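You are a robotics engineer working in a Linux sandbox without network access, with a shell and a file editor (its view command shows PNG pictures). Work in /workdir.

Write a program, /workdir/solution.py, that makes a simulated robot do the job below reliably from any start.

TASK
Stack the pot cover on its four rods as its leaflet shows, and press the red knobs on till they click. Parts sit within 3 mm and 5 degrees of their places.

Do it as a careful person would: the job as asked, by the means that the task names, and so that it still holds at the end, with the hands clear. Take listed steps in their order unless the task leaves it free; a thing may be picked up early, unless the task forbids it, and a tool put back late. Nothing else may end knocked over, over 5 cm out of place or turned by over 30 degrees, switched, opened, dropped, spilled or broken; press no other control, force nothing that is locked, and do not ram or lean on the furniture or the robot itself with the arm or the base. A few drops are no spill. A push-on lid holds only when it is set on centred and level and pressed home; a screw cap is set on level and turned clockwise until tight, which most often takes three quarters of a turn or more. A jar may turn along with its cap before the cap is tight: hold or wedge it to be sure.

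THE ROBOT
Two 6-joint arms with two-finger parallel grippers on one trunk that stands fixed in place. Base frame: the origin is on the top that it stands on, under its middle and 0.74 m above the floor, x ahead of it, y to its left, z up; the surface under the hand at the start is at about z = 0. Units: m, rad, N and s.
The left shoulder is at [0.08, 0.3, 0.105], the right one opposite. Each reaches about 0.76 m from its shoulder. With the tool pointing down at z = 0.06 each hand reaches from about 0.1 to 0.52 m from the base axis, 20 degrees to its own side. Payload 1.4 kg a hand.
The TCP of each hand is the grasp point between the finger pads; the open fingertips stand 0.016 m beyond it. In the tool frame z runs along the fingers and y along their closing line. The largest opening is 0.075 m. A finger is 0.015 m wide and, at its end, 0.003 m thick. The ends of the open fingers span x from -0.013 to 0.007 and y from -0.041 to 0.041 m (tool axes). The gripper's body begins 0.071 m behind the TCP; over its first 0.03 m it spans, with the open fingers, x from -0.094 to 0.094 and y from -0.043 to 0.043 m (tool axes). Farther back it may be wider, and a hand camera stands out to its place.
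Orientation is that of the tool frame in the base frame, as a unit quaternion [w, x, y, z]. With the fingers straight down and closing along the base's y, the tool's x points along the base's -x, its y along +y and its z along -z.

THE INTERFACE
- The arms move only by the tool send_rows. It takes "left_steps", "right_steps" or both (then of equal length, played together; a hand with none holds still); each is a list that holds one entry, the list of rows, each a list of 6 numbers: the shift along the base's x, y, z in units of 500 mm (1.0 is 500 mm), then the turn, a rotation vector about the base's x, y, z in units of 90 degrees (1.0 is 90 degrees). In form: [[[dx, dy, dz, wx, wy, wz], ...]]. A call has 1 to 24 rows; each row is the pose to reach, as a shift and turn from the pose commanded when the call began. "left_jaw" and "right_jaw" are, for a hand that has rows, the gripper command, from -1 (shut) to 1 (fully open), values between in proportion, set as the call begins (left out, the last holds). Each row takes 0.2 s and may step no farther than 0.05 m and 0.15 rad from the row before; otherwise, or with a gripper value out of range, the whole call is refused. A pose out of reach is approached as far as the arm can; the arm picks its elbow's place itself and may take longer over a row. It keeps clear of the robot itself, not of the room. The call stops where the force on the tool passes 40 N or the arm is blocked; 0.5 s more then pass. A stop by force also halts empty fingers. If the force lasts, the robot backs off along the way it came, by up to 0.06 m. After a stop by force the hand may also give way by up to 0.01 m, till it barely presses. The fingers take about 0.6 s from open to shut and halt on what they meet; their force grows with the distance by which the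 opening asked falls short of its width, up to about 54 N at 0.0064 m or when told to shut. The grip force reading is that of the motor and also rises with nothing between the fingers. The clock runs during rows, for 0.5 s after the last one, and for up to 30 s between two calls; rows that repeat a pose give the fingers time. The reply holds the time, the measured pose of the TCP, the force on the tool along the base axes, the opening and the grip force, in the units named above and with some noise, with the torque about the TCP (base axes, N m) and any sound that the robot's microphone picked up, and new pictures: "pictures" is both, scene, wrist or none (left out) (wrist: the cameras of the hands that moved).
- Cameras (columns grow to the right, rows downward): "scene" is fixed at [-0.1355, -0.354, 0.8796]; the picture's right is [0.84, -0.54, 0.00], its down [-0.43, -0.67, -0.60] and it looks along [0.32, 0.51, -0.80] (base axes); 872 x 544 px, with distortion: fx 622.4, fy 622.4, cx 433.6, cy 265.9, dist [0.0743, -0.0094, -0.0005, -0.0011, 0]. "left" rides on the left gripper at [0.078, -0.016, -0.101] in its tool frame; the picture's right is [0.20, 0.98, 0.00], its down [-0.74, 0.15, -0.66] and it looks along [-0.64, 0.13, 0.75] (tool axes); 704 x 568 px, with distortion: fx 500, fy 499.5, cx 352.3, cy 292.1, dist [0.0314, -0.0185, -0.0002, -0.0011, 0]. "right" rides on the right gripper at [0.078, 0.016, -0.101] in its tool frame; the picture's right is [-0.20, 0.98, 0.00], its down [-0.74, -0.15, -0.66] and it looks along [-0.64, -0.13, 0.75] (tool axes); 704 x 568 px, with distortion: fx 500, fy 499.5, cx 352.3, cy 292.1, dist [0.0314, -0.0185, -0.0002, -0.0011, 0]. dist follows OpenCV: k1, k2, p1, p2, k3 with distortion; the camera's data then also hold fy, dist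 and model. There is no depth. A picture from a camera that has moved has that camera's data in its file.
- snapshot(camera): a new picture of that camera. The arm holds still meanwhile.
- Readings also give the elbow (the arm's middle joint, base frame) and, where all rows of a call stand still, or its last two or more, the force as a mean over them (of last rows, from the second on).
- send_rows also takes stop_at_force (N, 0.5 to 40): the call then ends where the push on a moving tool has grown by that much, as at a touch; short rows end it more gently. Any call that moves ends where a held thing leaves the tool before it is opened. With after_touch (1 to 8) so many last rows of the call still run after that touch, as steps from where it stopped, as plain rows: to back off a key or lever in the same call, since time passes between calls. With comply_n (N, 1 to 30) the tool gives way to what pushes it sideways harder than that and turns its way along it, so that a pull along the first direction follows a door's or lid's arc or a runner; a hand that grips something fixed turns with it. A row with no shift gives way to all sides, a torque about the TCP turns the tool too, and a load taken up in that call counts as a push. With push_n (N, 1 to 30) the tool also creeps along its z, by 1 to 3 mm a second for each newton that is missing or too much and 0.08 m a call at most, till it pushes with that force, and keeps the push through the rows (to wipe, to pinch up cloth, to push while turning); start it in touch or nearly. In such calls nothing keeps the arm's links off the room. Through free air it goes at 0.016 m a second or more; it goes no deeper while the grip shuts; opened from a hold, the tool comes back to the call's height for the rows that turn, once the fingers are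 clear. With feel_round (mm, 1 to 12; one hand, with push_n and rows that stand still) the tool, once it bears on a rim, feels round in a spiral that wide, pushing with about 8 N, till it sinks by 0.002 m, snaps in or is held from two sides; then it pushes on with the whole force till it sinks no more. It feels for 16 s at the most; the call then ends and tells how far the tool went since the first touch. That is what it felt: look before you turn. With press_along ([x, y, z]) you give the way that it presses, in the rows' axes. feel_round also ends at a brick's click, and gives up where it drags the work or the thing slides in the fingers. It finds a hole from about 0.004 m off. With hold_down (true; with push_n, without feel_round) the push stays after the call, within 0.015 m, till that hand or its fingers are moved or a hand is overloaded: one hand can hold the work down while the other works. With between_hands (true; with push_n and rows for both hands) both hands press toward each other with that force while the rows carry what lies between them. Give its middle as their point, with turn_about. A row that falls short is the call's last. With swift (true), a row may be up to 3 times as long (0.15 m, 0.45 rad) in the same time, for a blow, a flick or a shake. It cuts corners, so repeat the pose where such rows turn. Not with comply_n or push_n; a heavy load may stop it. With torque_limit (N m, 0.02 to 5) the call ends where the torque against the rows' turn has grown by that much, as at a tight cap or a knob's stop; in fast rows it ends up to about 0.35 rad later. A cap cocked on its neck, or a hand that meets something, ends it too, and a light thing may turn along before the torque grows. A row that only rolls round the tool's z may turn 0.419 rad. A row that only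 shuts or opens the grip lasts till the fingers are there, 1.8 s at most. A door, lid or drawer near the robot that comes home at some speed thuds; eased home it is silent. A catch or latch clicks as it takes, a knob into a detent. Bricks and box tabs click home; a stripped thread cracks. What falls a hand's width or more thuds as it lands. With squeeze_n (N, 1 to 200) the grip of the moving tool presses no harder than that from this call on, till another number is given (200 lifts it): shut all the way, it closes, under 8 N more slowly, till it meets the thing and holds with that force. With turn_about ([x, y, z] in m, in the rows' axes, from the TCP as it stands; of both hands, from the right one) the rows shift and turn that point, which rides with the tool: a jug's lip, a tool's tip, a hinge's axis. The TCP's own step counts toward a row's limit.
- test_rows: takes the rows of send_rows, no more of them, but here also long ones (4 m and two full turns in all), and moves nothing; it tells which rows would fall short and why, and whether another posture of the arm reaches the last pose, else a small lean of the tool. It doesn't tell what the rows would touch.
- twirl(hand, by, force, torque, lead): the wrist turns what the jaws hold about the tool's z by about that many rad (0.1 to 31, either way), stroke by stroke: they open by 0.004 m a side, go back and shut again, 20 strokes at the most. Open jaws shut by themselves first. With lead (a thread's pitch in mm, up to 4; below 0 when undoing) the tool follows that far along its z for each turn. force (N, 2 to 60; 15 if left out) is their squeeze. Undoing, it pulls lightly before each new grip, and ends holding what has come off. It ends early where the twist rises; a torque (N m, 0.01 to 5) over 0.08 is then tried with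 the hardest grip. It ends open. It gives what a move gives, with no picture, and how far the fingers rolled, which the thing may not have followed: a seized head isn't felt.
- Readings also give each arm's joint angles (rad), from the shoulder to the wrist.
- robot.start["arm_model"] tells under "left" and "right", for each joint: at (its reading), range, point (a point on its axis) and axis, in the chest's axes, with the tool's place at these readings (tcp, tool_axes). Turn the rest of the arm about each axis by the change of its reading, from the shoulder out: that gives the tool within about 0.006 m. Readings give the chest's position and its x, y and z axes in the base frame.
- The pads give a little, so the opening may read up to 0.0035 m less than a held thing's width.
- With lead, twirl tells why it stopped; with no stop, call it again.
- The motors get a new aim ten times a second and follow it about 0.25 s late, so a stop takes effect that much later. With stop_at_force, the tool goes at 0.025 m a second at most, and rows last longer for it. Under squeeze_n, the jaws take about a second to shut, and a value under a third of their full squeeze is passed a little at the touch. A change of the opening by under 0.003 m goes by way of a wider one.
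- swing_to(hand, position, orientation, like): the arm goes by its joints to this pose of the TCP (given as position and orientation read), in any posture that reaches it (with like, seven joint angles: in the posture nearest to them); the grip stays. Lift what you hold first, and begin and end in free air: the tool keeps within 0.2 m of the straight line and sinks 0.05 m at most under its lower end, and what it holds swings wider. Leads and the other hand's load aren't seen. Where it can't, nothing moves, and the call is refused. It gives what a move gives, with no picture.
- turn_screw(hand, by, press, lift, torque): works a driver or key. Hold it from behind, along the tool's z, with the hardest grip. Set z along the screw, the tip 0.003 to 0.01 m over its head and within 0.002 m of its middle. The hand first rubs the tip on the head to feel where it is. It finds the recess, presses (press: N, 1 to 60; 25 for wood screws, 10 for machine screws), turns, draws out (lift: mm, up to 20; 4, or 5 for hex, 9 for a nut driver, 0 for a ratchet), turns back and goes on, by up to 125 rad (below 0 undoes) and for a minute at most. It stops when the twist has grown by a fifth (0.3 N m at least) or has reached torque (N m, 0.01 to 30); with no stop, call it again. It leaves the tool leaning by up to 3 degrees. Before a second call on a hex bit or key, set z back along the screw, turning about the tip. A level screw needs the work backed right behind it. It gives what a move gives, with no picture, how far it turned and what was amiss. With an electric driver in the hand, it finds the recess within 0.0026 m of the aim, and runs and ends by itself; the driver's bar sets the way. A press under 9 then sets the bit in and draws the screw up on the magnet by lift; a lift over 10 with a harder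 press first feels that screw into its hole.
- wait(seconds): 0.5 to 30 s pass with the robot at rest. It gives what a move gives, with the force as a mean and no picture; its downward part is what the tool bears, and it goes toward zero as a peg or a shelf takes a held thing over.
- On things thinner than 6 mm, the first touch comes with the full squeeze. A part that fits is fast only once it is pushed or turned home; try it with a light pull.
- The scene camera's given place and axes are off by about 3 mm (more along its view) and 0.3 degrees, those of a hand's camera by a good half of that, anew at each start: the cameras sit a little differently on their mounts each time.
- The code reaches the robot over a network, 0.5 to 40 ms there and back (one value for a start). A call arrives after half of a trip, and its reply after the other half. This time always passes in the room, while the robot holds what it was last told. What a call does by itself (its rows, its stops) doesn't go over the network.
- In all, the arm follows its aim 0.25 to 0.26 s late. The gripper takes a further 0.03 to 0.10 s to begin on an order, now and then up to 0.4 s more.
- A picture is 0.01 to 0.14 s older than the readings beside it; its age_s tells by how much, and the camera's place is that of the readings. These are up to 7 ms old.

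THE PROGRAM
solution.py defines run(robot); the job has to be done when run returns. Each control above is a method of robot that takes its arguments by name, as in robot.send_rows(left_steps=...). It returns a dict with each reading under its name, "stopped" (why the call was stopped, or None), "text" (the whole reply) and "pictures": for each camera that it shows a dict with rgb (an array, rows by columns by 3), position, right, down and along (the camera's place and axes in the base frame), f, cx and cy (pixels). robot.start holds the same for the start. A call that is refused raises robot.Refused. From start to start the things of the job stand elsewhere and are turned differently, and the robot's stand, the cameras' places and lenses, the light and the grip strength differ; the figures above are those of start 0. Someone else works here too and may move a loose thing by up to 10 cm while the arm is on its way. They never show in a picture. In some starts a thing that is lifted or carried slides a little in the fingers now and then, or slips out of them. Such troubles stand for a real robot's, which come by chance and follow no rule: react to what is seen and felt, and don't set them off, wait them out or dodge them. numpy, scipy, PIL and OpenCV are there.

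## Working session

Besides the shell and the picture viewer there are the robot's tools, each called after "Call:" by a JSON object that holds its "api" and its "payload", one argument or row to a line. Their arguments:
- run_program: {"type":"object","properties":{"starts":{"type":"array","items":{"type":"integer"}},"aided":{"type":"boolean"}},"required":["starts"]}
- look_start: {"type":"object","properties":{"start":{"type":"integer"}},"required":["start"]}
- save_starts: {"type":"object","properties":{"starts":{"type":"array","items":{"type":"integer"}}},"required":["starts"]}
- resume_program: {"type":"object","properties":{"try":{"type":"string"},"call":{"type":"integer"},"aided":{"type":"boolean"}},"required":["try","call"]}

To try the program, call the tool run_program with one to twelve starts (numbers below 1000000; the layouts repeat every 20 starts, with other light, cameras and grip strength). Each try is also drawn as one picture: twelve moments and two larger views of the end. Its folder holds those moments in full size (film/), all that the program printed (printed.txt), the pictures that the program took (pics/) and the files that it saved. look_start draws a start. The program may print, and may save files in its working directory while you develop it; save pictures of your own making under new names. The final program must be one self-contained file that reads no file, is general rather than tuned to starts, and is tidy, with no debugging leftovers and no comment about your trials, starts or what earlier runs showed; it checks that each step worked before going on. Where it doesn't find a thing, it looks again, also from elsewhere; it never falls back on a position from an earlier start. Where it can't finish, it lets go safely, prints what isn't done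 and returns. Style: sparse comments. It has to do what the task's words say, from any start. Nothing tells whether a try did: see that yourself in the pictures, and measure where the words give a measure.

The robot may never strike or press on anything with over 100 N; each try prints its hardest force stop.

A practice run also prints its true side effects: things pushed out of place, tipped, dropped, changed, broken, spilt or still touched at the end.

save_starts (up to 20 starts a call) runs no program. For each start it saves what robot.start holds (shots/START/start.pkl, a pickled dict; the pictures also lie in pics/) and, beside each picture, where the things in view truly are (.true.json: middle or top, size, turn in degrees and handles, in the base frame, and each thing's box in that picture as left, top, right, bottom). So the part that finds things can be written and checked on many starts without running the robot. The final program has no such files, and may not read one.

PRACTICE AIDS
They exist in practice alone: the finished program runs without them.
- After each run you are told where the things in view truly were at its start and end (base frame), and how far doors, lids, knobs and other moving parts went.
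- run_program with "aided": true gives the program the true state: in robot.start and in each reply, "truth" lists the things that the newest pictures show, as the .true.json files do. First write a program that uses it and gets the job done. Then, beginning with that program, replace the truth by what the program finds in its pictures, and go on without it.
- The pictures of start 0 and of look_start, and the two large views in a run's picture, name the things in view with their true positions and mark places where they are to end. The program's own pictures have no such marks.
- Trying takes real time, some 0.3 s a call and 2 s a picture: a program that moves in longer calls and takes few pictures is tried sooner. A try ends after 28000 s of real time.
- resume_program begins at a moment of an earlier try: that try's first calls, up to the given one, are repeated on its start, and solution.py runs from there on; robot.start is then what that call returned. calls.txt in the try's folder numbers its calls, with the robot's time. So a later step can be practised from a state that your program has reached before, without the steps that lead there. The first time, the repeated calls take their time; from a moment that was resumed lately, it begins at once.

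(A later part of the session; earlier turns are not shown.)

View /tmp/m.png

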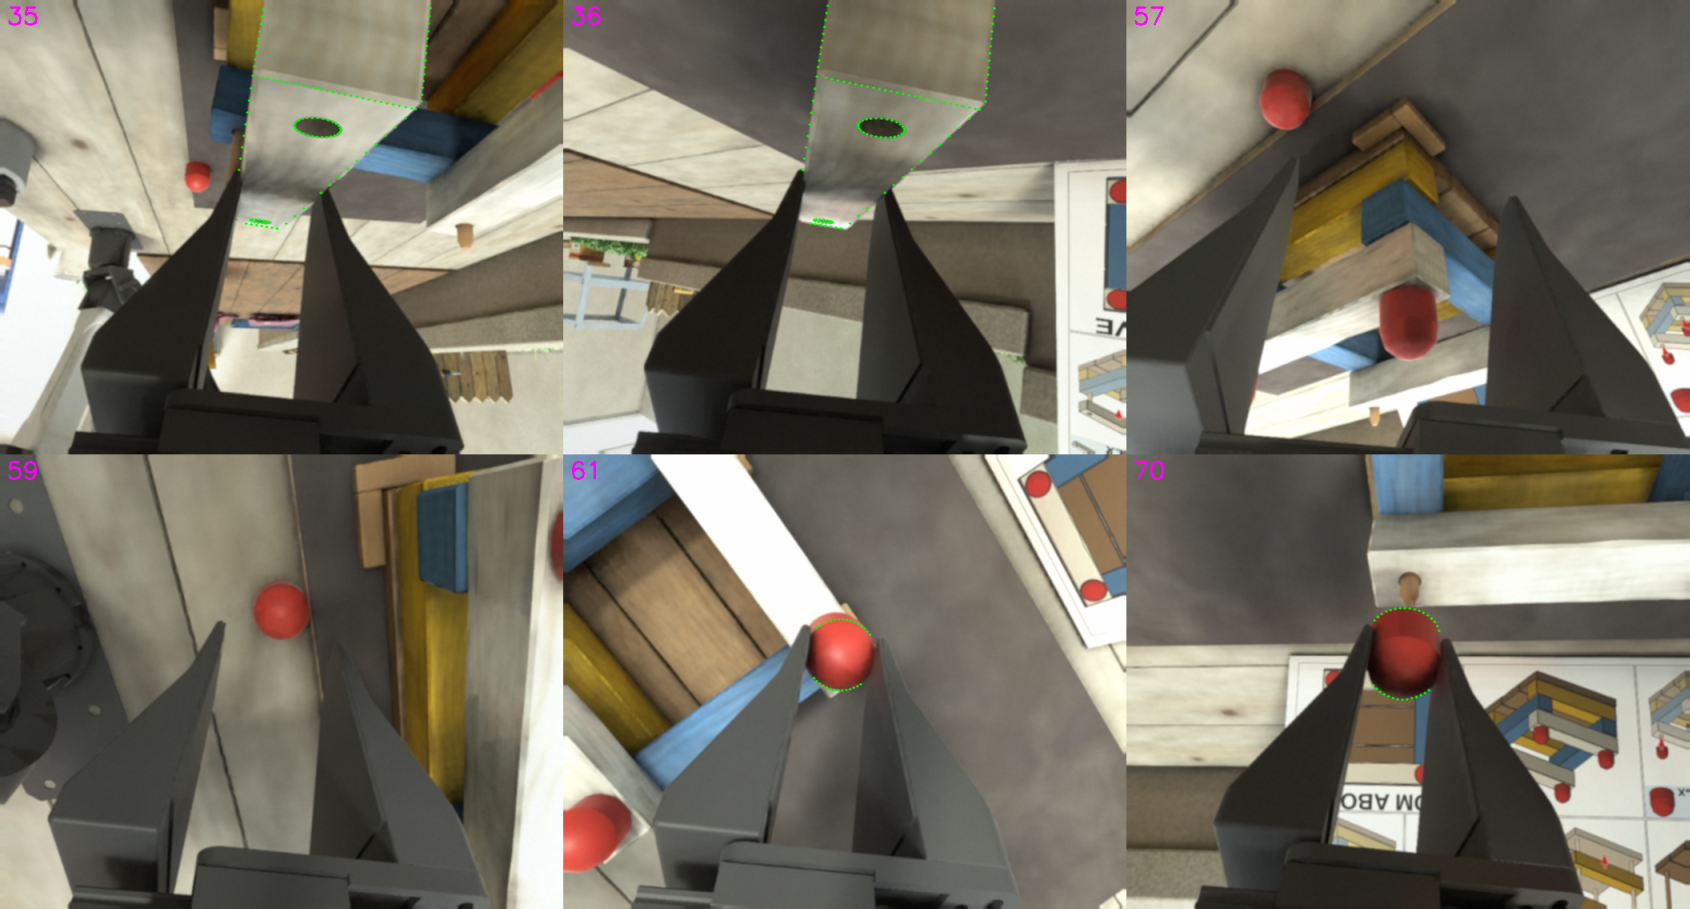

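```bash
cd /workdir && ls src dev && wc -l src/* && cat src/00_head.py src/10_geom.py src/20_kin.py
```

```text
dev:
build.py
d.py
e2.py
ed.py
hooks.py
kin0.py
lib.py
mock.py
par.sh
rec.py
t1.py
t10.py
t2.py
t3.pkl
t3.py
t4.py
t5.py
t6.py
t7.py
t8.py
t9.py
tcham.py
tdet.py
theld.py
tin.py
tmiss.py
tplan.py
tseat.py
u.py

src:
00_head.py
10_geom.py
20_kin.py
30_view.py
40_floor.py
45_parts.py
50_world.py
60_arm.py
70_plan.py
75_survey.py
80_task.py
    35 src/00_head.py
    98 src/10_geom.py
   135 src/20_kin.py
   190 src/30_view.py
   121 src/40_floor.py
   361 src/45_parts.py
   117 src/50_world.py
   301 src/60_arm.py
   255 src/70_plan.py
   201 src/75_survey.py
   276 src/80_task.py
  2090 total
"""Stacks the pot cover: yellow, blue and white slats over the four rods, then the red knobs.

The arms' readings are off by degrees, so each arm is calibrated against the cover's floor
with its own camera. Parts are located by fitting their edges, on the table and in the hand.
Poses are 4 x 4 matrices; units are m, rad and N.
"""
import dataclasses
import functools
import itertools

import cv2
import numpy as np
from scipy import ndimage
from scipy.linalg import block_diag
from scipy.spatial.transform import Rotation

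LAYERS = ('yellow', 'blue', 'white', 'red')
SLAT_HALF = np.array([0.080, 0.014, 0.015])
CHAMFER = 0.001
HOLE_RADIUS = 0.0046
ROD_SPAN = 0.064
ROD_RADIUS = 0.004
ROD_TIP_RADIUS = 0.002
ROD_TOP = 0.131
FLOOR_HALF = 0.080
FLOOR_TOP = 0.0278
GROOVE = 0.0268
BRACKET = (0.0563, 0.0906, 0.020)
BOARD_MIDDLE = np.array([0.045, 0.0])
BOARD_HALF = np.array([0.16, 0.38])
BOARD_TOP = 0.012
BOARD_TINT = np.array([1.06, 1.0, 0.98])
CORNERS = np.array([[1, 1], [1, -1], [-1, -1], [-1, 1]])
X, Y, Z = np.eye(3)
DEG = np.pi / 180
# ---------------------------------------------------------------- geometry

def unit(v):
    v = np.asarray(v, float)
    return v / np.maximum(np.linalg.norm(v, axis=-1, keepdims=True), 1e-12)


def shift(v):
    v = np.asarray(v, float)
    T = np.tile(np.eye(4), v.shape[:-1] + (1, 1))
    T[..., :3, 3] = v
    return T


def turn(w):
    w = np.asarray(w, float)
    T = np.tile(np.eye(4), w.shape[:-1] + (1, 1))
    T[..., :3, :3] = Rotation.from_rotvec(w.reshape(-1, 3)).as_matrix().reshape(w.shape + (3,))
    return T


def about(axis, angle):
    K = np.zeros((4, 4))
    K[:3, :3] = [[0, -axis[2], axis[1]], [axis[2], 0, -axis[0]], [-axis[1], axis[0], 0]]
    angle = np.asarray(angle, float)[..., None, None]
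    return np.eye(4) + np.sin(angle) * K + (1 - np.cos(angle)) * (K @ K)


def inv(T):
    return np.linalg.inv(T)


def carry(T, points):
    return np.asarray(points) @ np.swapaxes(T[..., :3, :3], -1, -2) + T[..., None, :3, 3]


def nudged(T, d):
    """T shifted by d[:3] and turned about its own origin by d[3:], in the outer axes."""
    out = turn(d[..., 3:]) @ T
    out[..., :3, 3] = T[..., :3, 3] + d[..., :3]
    return out


def gap(A, B):
    """The nudge that takes A to B."""
    R = B[..., :3, :3] @ np.swapaxes(A[..., :3, :3], -1, -2)
    w = Rotation.from_matrix(R.reshape(-1, 3, 3)).as_rotvec().reshape(R.shape[:-1])
    return np.concatenate([B[..., :3, 3] - A[..., :3, 3], w], -1)


def apart(A, B):
    return np.linalg.norm(A[..., :3, 3] - B[..., :3, 3], axis=-1)


def angle_between(a, b):
    return np.arccos(np.clip(np.sum(unit(a) * unit(b), -1), -1, 1))


class Box:
    def __init__(self, pose, half):
        self.pose = pose
        self.half = np.asarray(half, float)

    @classmethod
    def spanning(cls, low, high, frame=np.eye(4)):
        low, high = np.array(low, float), np.array(high, float)
        return cls(frame @ shift((low + high) / 2), np.abs(high - low) / 2)

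    def corners(self):
        return carry(self.pose, np.array(list(itertools.product((-1, 1), repeat=3))) * self.half)

    def distance(self, points):
        pose = self.pose.astype(points.dtype)
        d = np.abs((points - pose[:3, 3]) @ pose[:3, :3]) - self.half.astype(points.dtype)
        out = np.maximum(d, 0)
        inner = np.maximum(np.maximum(d[..., 0], d[..., 1]), d[..., 2])
        return np.sqrt(np.einsum('...i,...i', out, out)) + np.minimum(inner, 0)


FACES = np.array([[0, 1, 3, 2], [4, 5, 7, 6], [0, 1, 5, 4], [2, 3, 7, 6], [0, 2, 6, 4], [1, 3, 7, 5]])


def hidden_by(solids, eye, points, pad=0.0):
    """Which points lie behind one of the solids, each given by eight corners like a box's."""
    if not len(solids) or not len(points):
        return np.zeros(len(points), bool)
    solids = np.asarray(solids)
    quad = solids[:, FACES]
    normal = unit(np.cross(quad[:, :, 2] - quad[:, :, 0], quad[:, :, 3] - quad[:, :, 1]))
    outward = quad.mean(2) - solids.mean(1)[:, None]
    normal *= np.sign(np.sum(normal * outward, -1))[..., None]
    room = (np.sum(normal * (quad.mean(2) - eye), -1) + pad)[..., None]
    rate = normal @ (points - eye).T
    rate = np.where(np.abs(rate) < 1e-12, 1e-12, rate)
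    enter = np.where(rate < 0, room / rate, -np.inf).max(1)
    leave = np.where(rate > 0, room / rate, np.inf).min(1)
    reach = 1 - 0.001 / np.linalg.norm(points - eye, axis=1)
    return ((enter < leave) & (enter > 0) & (enter < reach)).any(0)
# ---------------------------------------------------------------- kinematics

DOWN = np.diag([-1.0, 1.0, -1.0, 1.0])


class Chain:
    """One arm as its motors know it: heading, three pitches, a sideways lean and a roll."""

    def __init__(self, model, chest):
        used = [0, 1, 3, 4, 5, 6]
        at = np.array(model['at'])[used]
        point = np.array(model['point'])[used] + chest
        way = np.sign(model['axis'][0][2])
        self.sign = np.array([way, 1, 1, 1, -way, -way])
        self.zero = np.array([0, 0, 0, 0, np.pi / 2, 0])
        self.used = used
        self.limits = np.sort((np.array(model['range'])[used].T - self.zero) * self.sign, 0)
        q = (at - self.zero) * self.sign
        self.base = np.r_[point[0, :2], point[1, 2]]
        ahead = np.array([np.cos(q[0]), np.sin(q[0]), 0])
        self.offset = (point[1] - self.base) @ ahead
        fore = point[3] - point[2]
        self.bend = np.arctan2(fore @ ahead, fore[2]) - q[1] - q[2]
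        pitch = q[1:4].sum()
        neck = (point[4] - point[3]) @ (np.sin(pitch) * ahead + np.cos(pitch) * Z)
        self.lengths = np.array([np.linalg.norm(point[2] - point[1]), np.linalg.norm(fore), neck])
        self.tip = np.zeros(3)
        self.tip = carry(inv(self.pose(q)), [np.array(model['tcp']) + chest])[0]

    def angles(self, reading):
        return (np.array(reading)[self.used] - self.zero) * self.sign

    def joints(self, q):
        """Places of the shoulder, the elbow and the two wrist joints."""
        pitch = np.cumsum(q[..., 1:4], -1) + [0, self.bend, 0]
        start = np.zeros(q.shape[:-1] + (1,))
        out = self.offset + np.cumsum(np.concatenate([start, self.lengths * np.sin(pitch)], -1), -1)
        up = np.cumsum(np.concatenate([start, self.lengths * np.cos(pitch)], -1), -1)
        return self.base + np.stack([out * np.cos(q[..., :1]), out * np.sin(q[..., :1]), up], -1)

    def pose(self, q):
        T = (about(Z, q[..., 0]) @ about(Y, q[..., 1:4].sum(-1) - np.pi)
             @ about(X, q[..., 4]) @ about(Z, q[..., 5]) @ DOWN)
        T[..., :3, 3] = self.joints(q)[..., 3, :] + T[..., :3, :3] @ self.tip
        return T

    def solve(self, T):
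        """Joint angles for the poses, and the room left to the nearest limit (below 0: none)."""
        wrist = T[..., :3, 3] - T[..., :3, :3] @ self.tip - self.base
        heading = np.arctan2(wrist[..., 1], wrist[..., 0])
        local = about(Z, -heading) @ T @ DOWN
        up = local[..., :3, 2]
        lean = -np.arcsin(np.clip(up[..., 1], -1, 1))
        pitch = np.arctan2(up[..., 0], up[..., 2]) + np.pi
        roll = np.arctan2(local[..., 1, 0], local[..., 1, 1])
        a, b, c = self.lengths
        radius = np.hypot(wrist[..., 0], wrist[..., 1])
        out = radius - self.offset - c * np.sin(pitch)
        high = wrist[..., 2] - c * np.cos(pitch)
        elbow = np.arccos(np.clip((out ** 2 + high ** 2 - a * a - b * b) / (2 * a * b), -1, 1))
        shoulder = np.arctan2(out, high) - np.arctan2(b * np.sin(elbow), a + b * np.cos(elbow))
        q = np.stack([heading, shoulder, elbow - self.bend,
                      pitch - shoulder - elbow + self.bend, lean, roll], -1)
        room = np.minimum(q - self.limits[0], self.limits[1] - q).min(-1)
        return q, np.minimum.reduce([room, (elbow - 0.45) / 2, 2.5 - elbow, (radius - 0.08) * 5])


class Calibration:
    """Maps joint readings to the true tool pose: zero errors, flex, the stand, the camera's mount."""

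    SPREAD = np.r_[[0.012, 0.015, 0.018, 0.04, 0.045, 0.07], [0.001, 0.03, 0.04, 0.1, 0.1, 0.05],
                   [0.008] * 3, [0.008, 0.008, 0.01], [0.002] * 3, [0.004] * 3]
    SCATTER = np.diag(np.r_[[0.0002] * 3, [0.001] * 3] ** 2)

    def __init__(self, chain):
        self.chain = chain
        self.values = np.zeros(len(self.SPREAD))
        self.cov = np.diag(self.SPREAD ** 2)
        self.mounts = []
        self.given_mount = np.eye(4)
        self.sights = []

    def note_mount(self, mount):
        self.mounts.append(mount)
        self.given_mount = nudged(mount, gap(mount, np.array(self.mounts)).mean(0))

    def tool(self, q, values=None):
        v = self.values if values is None else values
        joints = self.chain.joints(q)
        T = self.chain.pose(q)
        weight = joints[..., 3, :] + 0.05 * T[..., :3, 2] + 0.01 * T[..., :3, 0]
        frame = about(Z, q[..., 0]) @ about(Y, q[..., 1:4].sum(-1) - np.pi)
        axes = np.stack([frame[..., :3, 1]] * 3 + [frame[..., :3, 0], -T[..., :3, 2]], -2)
        lever = np.cross(axes, weight[..., None, :] - joints[..., [0, 1, 2, 3, 3], :])[..., 2]
        load = np.concatenate([0 * q[..., :1], -lever], -1)
        true = self.chain.pose(q + v[..., :6] + v[..., 6:12] * load)
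        return nudged(shift(self.chain.base), v[..., 12:18]) @ shift(-self.chain.base) @ true

    def mount(self, values=None):
        return nudged(self.given_mount, (self.values if values is None else values)[..., 18:24])

    def camera(self, given):
        """True poses of the camera for its given ones, and their derivatives by the values."""
        q = self.chain.solve(given @ inv(self.given_mount))[0][..., None, :]
        v = self.values + np.vstack([0 * self.values, 1e-5 * np.eye(len(self.values))])
        T = self.tool(q, v) @ self.mount(v)
        slope = gap(T[..., :1, :, :], T[..., 1:, :, :]) / 1e-5
        return T[..., 0, :, :], np.swapaxes(slope, -1, -2)

    def expect(self, given):
        pose, slope = self.camera(given)
        return pose, slope @ self.cov @ slope.T + self.SCATTER

    def learn(self, given, seen, information):
        weight = inv(inv(information + np.eye(6)) + self.SCATTER)
        self.sights.append((given, seen, weight))
        given, seen, weight = map(np.array, zip(*self.sights))
        trust = np.ones(len(given))
        for step in range(4):
            pose, slope = self.camera(given)
            miss = gap(pose, seen)
            if step:
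                trust = 1 / (1 + np.einsum('ni,nij,nj->n', miss, weight, miss) / 20)
            lifted = np.swapaxes(slope, 1, 2) @ weight * trust[:, None, None]
            self.cov = inv((lifted @ slope).sum(0) + np.diag(self.SPREAD ** -2))
            pull = np.einsum('nij,nj->i', lifted, miss) - self.values / self.SPREAD ** 2
            self.values = self.values + self.cov @ pull

    def solve(self, true, passes=2):
        """Joint readings at which the tool truly has these poses, and the room to the limits."""
        wanted, room = self.chain.solve(true)
        q = wanted - self.values[:6]
        for _ in range(passes):
            q = q + np.clip(wanted - self.chain.solve(self.tool(q))[0], -0.2, 0.2)
        return q, np.minimum(room, np.minimum(q - self.chain.limits[0], self.chain.limits[1] - q).min(-1))
```

```bash
cd /workdir && cat src/30_view.py src/40_floor.py
```

```text
# ---------------------------------------------------------------- pictures and edge fitting

STEP, DARK_LINE, RED_STEP = range(3)


def given_pose(picture):
    u, _, v = np.linalg.svd(np.array([picture['right'], picture['down'], picture['along']]).T)
    T = shift(picture['position'])
    T[:3, :3] = u @ v
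    return T


def sample(image, uv, method=cv2.INTER_LINEAR):
    flat = np.clip(uv, -1e4, 1e4).astype(np.float32).reshape(-1, 2)
    padded = np.pad(flat, ((0, 512 - len(flat) % 512), (0, 0))).reshape(-1, 512, 2)
    out = cv2.remap(image, padded, None, method, borderMode=cv2.BORDER_REPLICATE)
    return out.reshape((-1,) + image.shape[2:])[:len(flat)].reshape(uv.shape[:-1] + image.shape[2:])


class View:
    """An undistorted picture, its camera's pose and the robot's solids that stand in the way."""

    def __init__(self, picture, pose, cov, robot):
        self.focal = np.array([picture['f'], picture.get('fy', picture['f'])])
        self.centre = np.array([picture['cx'], picture['cy']])
        rgb = np.asarray(picture['rgb'], np.uint8)
        self.size = np.array(rgb.shape[1::-1])
        K = np.array([[self.focal[0], 0, self.centre[0]], [0, self.focal[1], self.centre[1]], [0, 0, 1]])
        dist = np.array(picture.get('dist', np.zeros(5)), float)
        maps = cv2.initUndistortRectifyMap(K, dist, None, K, rgb.shape[1::-1], cv2.CV_32FC1)
        flat = cv2.remap(rgb.astype(np.float32), *maps, cv2.INTER_CUBIC, borderMode=cv2.BORDER_REPLICATE)
        self.image = cv2.GaussianBlur(np.clip(flat, 0, 255), (0, 0), 0.7)
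        self.colours = self.image
        self.given = given_pose(picture)
        self.pose = self.given if pose is None else pose
        self.cov, self.robot = cov, robot
        self._directions = None

    @property
    def eye(self):
        return self.pose[:3, 3]

    def project(self, points):
        local = (points - self.eye) @ self.pose[:3, :3]
        return local[..., :2] / np.maximum(local[..., 2:], 1e-3) * self.focal + self.centre

    def rays(self, uv):
        xy = (np.asarray(uv, float) - self.centre) / self.focal
        return unit(np.concatenate([xy, np.ones_like(xy[..., :1])], -1) @ self.pose[:3, :3].T)

    def at_height(self, uv, z):
        ray = self.rays(uv)
        return self.eye + ray * (z - self.eye[2]) / np.minimum(ray[..., 2:], -1e-3)

    def scale(self, point):
        """Pixels per metre at a point."""
        return self.focal[0] / max((point - self.eye) @ self.pose[:3, 2], 0.03)

    def doubt(self, point):
        """Covariance that the camera's uncertain pose lends to a thing at a point."""
        lever = np.eye(6)
        lever[:3, 3:] = np.cross(np.eye(3), point - self.eye).T
        return lever @ self.cov @ lever.T

    def frames(self, points, border=5):
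        uv = self.project(points)
        ahead = (points - self.eye) @ self.pose[:3, 2] > 0.02
        return ahead & ((uv > border) & (uv < self.size - 1 - border)).all(-1)

    def shows(self, points, solids=(), pad=0.002):
        seen = self.frames(points)
        seen[seen] = ~hidden_by(self.robot, self.eye, points[seen], pad)
        seen[seen] = ~hidden_by(solids, self.eye, points[seen])
        return seen

    def normals(self, edges):
        uv = self.project(edges[:, :3])
        along = unit(self.project(edges[:, :3] + 1e-4 * edges[:, 3:6]) - uv)
        return uv, along[:, ::-1] * [1, -1]

    def directions(self):
        """For eight directions, how near each pixel of the halved picture is to such an edge."""
        if self._directions is None:
            small = np.sqrt(cv2.pyrDown(self.image) + 10)
            gx, gy = (cv2.Sobel(small, cv2.CV_32F, *d) / 8 for d in ((1, 0), (0, 1)))
            xx, yy, xy = (gx * gx).sum(2), (gy * gy).sum(2), (gx * gy).sum(2)
            power = xx + yy + 1e-6
            maps = []
            for a in np.arange(8) * np.pi / 8:
                c, s = np.cos(a), np.sin(a)
                share = (c * c * xx + s * s * yy + 2 * c * s * xy) / power
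                edge = (share ** 6 * power / (power + 0.08)).astype(np.float32)
                maps.append(cv2.GaussianBlur(edge, (0, 0), 1.3) - cv2.blur(edge, (21, 21)) / 2)
            self._directions = np.array(maps)
        return self._directions

    def best_shifts(self, edges, reach, count=3):
        """The shifts in the picture, up to reach pixels, that lay the edges best on its own."""
        uv, normal = self.normals(edges)
        r = int(reach / 2) + 1
        maps = np.pad(self.directions(), ((0, 0), (r, r), (r, r)))
        way = np.round(np.arctan2(normal[:, 1], normal[:, 0]) / (np.pi / 8)).astype(int) % 8
        score = np.zeros((2 * r + 1, 2 * r + 1), np.float32)
        for k, (u, v) in zip(way, np.round(uv / 2).astype(int)):
            score += maps[k, v:v + 2 * r + 1, u:u + 2 * r + 1]
        peaks = np.argwhere(score == ndimage.maximum_filter(score, 5))
        found = [(score[v, u] / len(edges), 2.0 * np.array([u - r, v - r])) for v, u in peaks]
        return sorted(found, key=lambda f: -f[0])[:count]

    def probe(self, edges, reach):
        """Across each edge point: the pixel, the normal, and the offset and strength of the edge found."""
        uv, normal = self.normals(edges)
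        s = np.arange(-np.ceil(reach) - 4, np.ceil(reach) + 4.01, 0.5)
        across = uv[:, None] + normal[:, None] * s[:, None]
        along = (normal[:, ::-1] * [1, -1])[:, None]
        profile = sum(sample(self.image, across + k * along, cv2.INTER_CUBIC) for k in (-1, 0, 1)) / 3
        step = np.pad(np.linalg.norm(profile[:, 2:] - profile[:, :-2], axis=2), ((0, 0), (1, 1)))
        line = 10 * ndimage.gaussian_filter1d(profile.sum(2), 3, axis=1, order=2)
        redness = (profile[..., 0] - profile[..., 1]) / (profile[..., 0] + profile[..., 1] + 30)
        change = ndimage.gaussian_filter1d(redness, 3, axis=1, order=1) ** 2
        e = np.choose(edges[:, 6:7].astype(int), [step, line, step * change / (change + 0.007 ** 2)])
        peak = (e >= np.roll(e, 1, 1)) & (e >= np.roll(e, -1, 1)) & (np.abs(s) <= reach)
        merit = np.sqrt(np.maximum(e, 0)) * peak * np.exp(-0.5 * (s / reach) ** 2)
        i, j = np.arange(len(e)), merit.argmax(1).clip(1, len(s) - 2)
        a, b, c = e[i, j - 1], e[i, j], e[i, j + 1]
        offset = s[j] + np.clip(0.25 * (a - c) / np.minimum(a - 2 * b + c, -1e-6), -0.5, 0.5)
        return uv, normal, offset, np.where(merit[i, j] > 0, b, 0)


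def segment(a, b, count, kind=STEP):
    """Edge points as rows of place, direction and kind."""
    a, b = np.array(a, float), np.array(b, float)
    f = (np.arange(count)[:, None] + 0.5) / count
    return np.hstack([a + f * (b - a), np.tile(np.r_[unit(b - a), kind], (count, 1))])


def ring(middle, radius, count):
    a = np.arange(count) * 2 * np.pi / count
    c, s, o = np.cos(a), np.sin(a), 0 * a
    return np.hstack([middle + radius * np.c_[c, s, o], np.c_[-s, c, o, o + STEP]])


def placed(pose, edges):
    return np.hstack([carry(pose, edges[:, :3]), edges[:, 3:6] @ pose[:3, :3].T, edges[:, 6:]])


def edges_in_view(view, outline, pose, solids=()):
    edges = placed(pose, outline(carry(inv(pose), [view.eye])[0]))
    return edges[view.shows(edges[:, :3], solids)], len(edges)


class Fit:
    """A thing's pose fitted to its edges. outline(eye) gives them in the thing's own frame."""

    def __init__(self, views, outline, pose, prior, cov, reaches, solids=()):
        self.match = self.share = self.count = 0
        self.information = np.zeros((6, 6))
        self.pull = np.zeros(6)
        self.pose = pose
        belief = inv(cov)
        for reach in reaches:
            slopes, offsets, strengths, total = [], [], [], 0
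            for view in views:
                edges, count = edges_in_view(view, outline, self.pose, solids)
                total += count
                if len(edges) < 4:
                    continue
                uv, normal, offset, strength = view.probe(edges, reach)
                moved = view.project(edges[:, None, :3] + 1e-5 * np.eye(3)) - uv[:, None]
                slope = np.einsum('nij,nj->ni', moved, normal) / 1e-5
                slopes.append(np.hstack([slope, np.cross(edges[:, :3] - self.pose[:3, 3], slope)]))
                offsets.append(offset)
                strengths.append(strength)
            if not slopes:
                self.match = self.share = self.count = 0
                return
            slope, offset, strength = map(np.concatenate, (slopes, offsets, strengths))
            clear = strength ** 2 / (strength ** 2 + 50)
            home, d = gap(self.pose, prior), np.zeros(6)
            for width in np.array([0.7, 0.45, 0.3, 0.22, 0.22]) * reach:
                miss = offset - slope @ d
                weight = clear / (1 + (miss / width) ** 2) ** 2 / (2.5 * width) ** 2
                self.information = slope.T @ (slope * weight[:, None])
                d = np.linalg.solve(self.information + belief, slope.T @ (weight * offset) + belief @ home)
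            miss = offset - slope @ d
            self.pose = nudged(self.pose, d)
            self.pull = slope.T @ (weight * miss)
            self.match = np.mean(clear * np.exp(-0.5 * (miss / 0.7) ** 2))
            self.count = len(miss)
            self.share = len(miss) / total
# ---------------------------------------------------------------- the cover's floor

def flat_edges():
    near, far, top = BRACKET
    edges = [segment([s * GROOVE, -FLOOR_HALF, FLOOR_TOP], [s * GROOVE, FLOOR_HALF, FLOOR_TOP], 26, DARK_LINE)
             for s in (-1, 1)]
    for c, d in zip(CORNERS, np.roll(CORNERS, 1, 0)):
        edges.append(segment([*c * FLOOR_HALF, FLOOR_TOP], [*d * FLOOR_HALF, FLOOR_TOP], 30))
        edges.append(segment([*BOARD_MIDDLE + c * BOARD_HALF, BOARD_TOP],
                             [*BOARD_MIDDLE + d * BOARD_HALF, BOARD_TOP], 90 if c[0] == d[0] else 40))
        for way in (1, -1):
            a, b, e = (c * np.array(p)[::way] for p in ([far, far], [far, near], [FLOOR_HALF + 0.002, near]))
            edges += [segment([*a, top], [*b, top], 6), segment([*b, top], [*e, top], 2)]
    return np.vstack(edges)


FLAT_EDGES = flat_edges()
FLOOR_BOX = Box.spanning([-FLOOR_HALF, -FLOOR_HALF, -0.05], [FLOOR_HALF, FLOOR_HALF, FLOOR_TOP])
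ROD_BOXES = [Box.spanning([*c * ROD_SPAN - ROD_RADIUS, 0], [*c * ROD_SPAN + ROD_RADIUS, ROD_TOP])
             for c in CORNERS]
FLOOR_SOLIDS = np.array([box.corners() for box in [FLOOR_BOX] + ROD_BOXES])


def floor_outline(eye):
    edges = [FLAT_EDGES[~hidden_by(FLOOR_SOLIDS, eye, FLAT_EDGES[:, :3])]]
    for c in CORNERS * ROD_SPAN:
        toward = unit(eye[:2] - c)
        s = min(ROD_RADIUS / np.linalg.norm(eye[:2] - c), 0.99)
        for side in (-1, 1):
            e = c + ROD_RADIUS * (s * toward + side * np.sqrt(1 - s * s) * toward[::-1] * [-1, 1])
            edges.append(segment([*e, FLOOR_TOP + 0.003], [*e, ROD_TOP - 0.005], 22))
        edges.append(ring([*c, ROD_TOP], ROD_TIP_RADIUS, 8))
    return np.vstack(edges)


class Plan:
    """A grid over the table, to lay pictures flat on."""

    def __init__(self, cell, low=(0.0, -0.72), high=(0.66, 0.72)):
        self.cell, self.low = cell, np.array(low)
        axes = [np.arange(a, b, cell) for a, b in zip(low, high)]
        self.xy = np.stack(np.meshgrid(*axes, indexing='ij'), -1)

    def flatten(self, view, image, z):
        points = np.dstack([self.xy, np.full(self.xy.shape[:2], z)])
        return sample(image, view.project(points)), view.frames(points, 3)

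    def along(self, values, offsets):
        """For each cell, the mean of the values at these offsets from it."""
        cells = np.round(np.asarray(offsets) / self.cell).astype(int)
        r = np.abs(cells).max()
        padded = np.pad(values, r)
        h, w = values.shape
        return sum(padded[r + i:r + i + h, r + j:r + j + w] for i, j in cells) / len(cells)


def find_floor(view):
    """Looks for a light square on a dark board on a light table. Gives the evidence for it and its pose."""
    plan = Plan(0.004)
    red = cv2.GaussianBlur(np.log(view.image[..., 0] + 10), (0, 0), 1.0)
    layers = []
    for z, middle, half, way in ((FLOOR_TOP, 0, FLOOR_HALF, -1), (BOARD_TOP, BOARD_MIDDLE, BOARD_HALF, 1)):
        flat, inside = plan.flatten(view, red, z)
        slope = np.stack(np.gradient(cv2.GaussianBlur(flat, (0, 0), 1.0)), -1) * inside[..., None]
        layers.append((way * slope, middle, half))
    found = []
    for yaw in np.arange(-24, 25, 2) * DEG:
        R = about(Z, yaw)[:2, :2]
        score = 0
        for slope, middle, half in layers:
            for c, d in zip(CORNERS, np.roll(CORNERS, 1, 0)):
                rise = np.clip(slope @ (R @ (c + d) / 2) / 0.12, -0.3, 1)
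                score = score + plan.along(rise, (middle + np.linspace(c, d, 24) * half) @ R.T)
        best = np.unravel_index(score.argmax(), score.shape)
        found.append((score[best], shift([*plan.xy[best], 0]) @ about(Z, yaw)))
    cov = np.diag([0.01, 0.01, 0.003, 0.003, 0.003, 0.03]) ** 2
    fits = [Fit([view], floor_outline, pose, pose, cov + view.doubt(pose[:3, 3]),
                np.maximum(np.array([10, 7, 5, 3, 2, 1]) * view.scale(pose[:3, 3]) / 1000, 2))
            for _, pose in sorted(found, key=lambda f: -f[0])[:3]]
    best = max(fits, key=lambda fit: fit.match)
    floor = shift([*best.pose[:2, 3], 0]) @ about(Z, np.arctan2(best.pose[1, 0], best.pose[0, 0]))
    return (best.match - 0.3) * best.count, floor


def locate_camera(view, floor, cov, solids=()):
    """Corrects the view's pose by the floor's edges. Gives the pose seen and its information, or None."""
    expected = view.pose
    frame = inv(expected) @ floor

    def outline(eye):
        eye = carry(inv(frame), [eye])[0]
        edges = floor_outline(eye)
        covered = hidden_by(solids, carry(floor, [eye])[0], carry(floor, edges[:, :3]), 0.001)
        return placed(frame, edges[~covered])

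    edges, _ = edges_in_view(view, outline, expected)
    if len(edges) < 60:
        return None
    depth = np.median(np.linalg.norm(edges[:, :3] - view.eye, axis=1))
    doubt = view.focal[0] * np.sqrt(np.trace(cov[3:, 3:]) + np.trace(cov[:3, :3]) / depth ** 2)
    starts, reaches = [expected], (5, 3, 2, 2)
    if doubt > 3:
        axis, found = expected[:3, 2], []
        rolls = int(2.5 * np.sqrt(axis @ cov[3:, 3:] @ axis) / 0.03)
        for roll in np.arange(-rolls, rolls + 1) * 0.03:
            rolled = nudged(expected, np.r_[0, 0, 0, roll * axis])
            edges, _ = edges_in_view(view, outline, rolled)
            middle = view.project(edges[:, :3]).mean(0)
            for score, move in view.best_shifts(edges, min(2.5 * doubt + 6, 110)):
                swing = np.cross(view.rays(middle), view.rays(middle + move))
                found.append((score, nudged(rolled, np.r_[0, 0, 0, swing])))
        starts += [pose for _, pose in sorted(found, key=lambda f: -f[0])[:4 if rolls else 1]]
        reaches = (14, 10, 8, 6, 4, 3, 2, 2) if rolls else (8, 6, 4, 3, 2, 2)
    fit = max((Fit([view], outline, start, expected, 2 * cov, reaches) for start in starts),
              key=lambda f: f.match)
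    view.match = fit.match  # DBG
    if fit.match < 0.42 or fit.count < 60:
        return None
    view.pose = expected @ inv(fit.pose) @ expected
    unbiased = np.linalg.solve(fit.information + np.eye(6), fit.pull)
    return nudged(view.pose, -unbiased), fit.information
```

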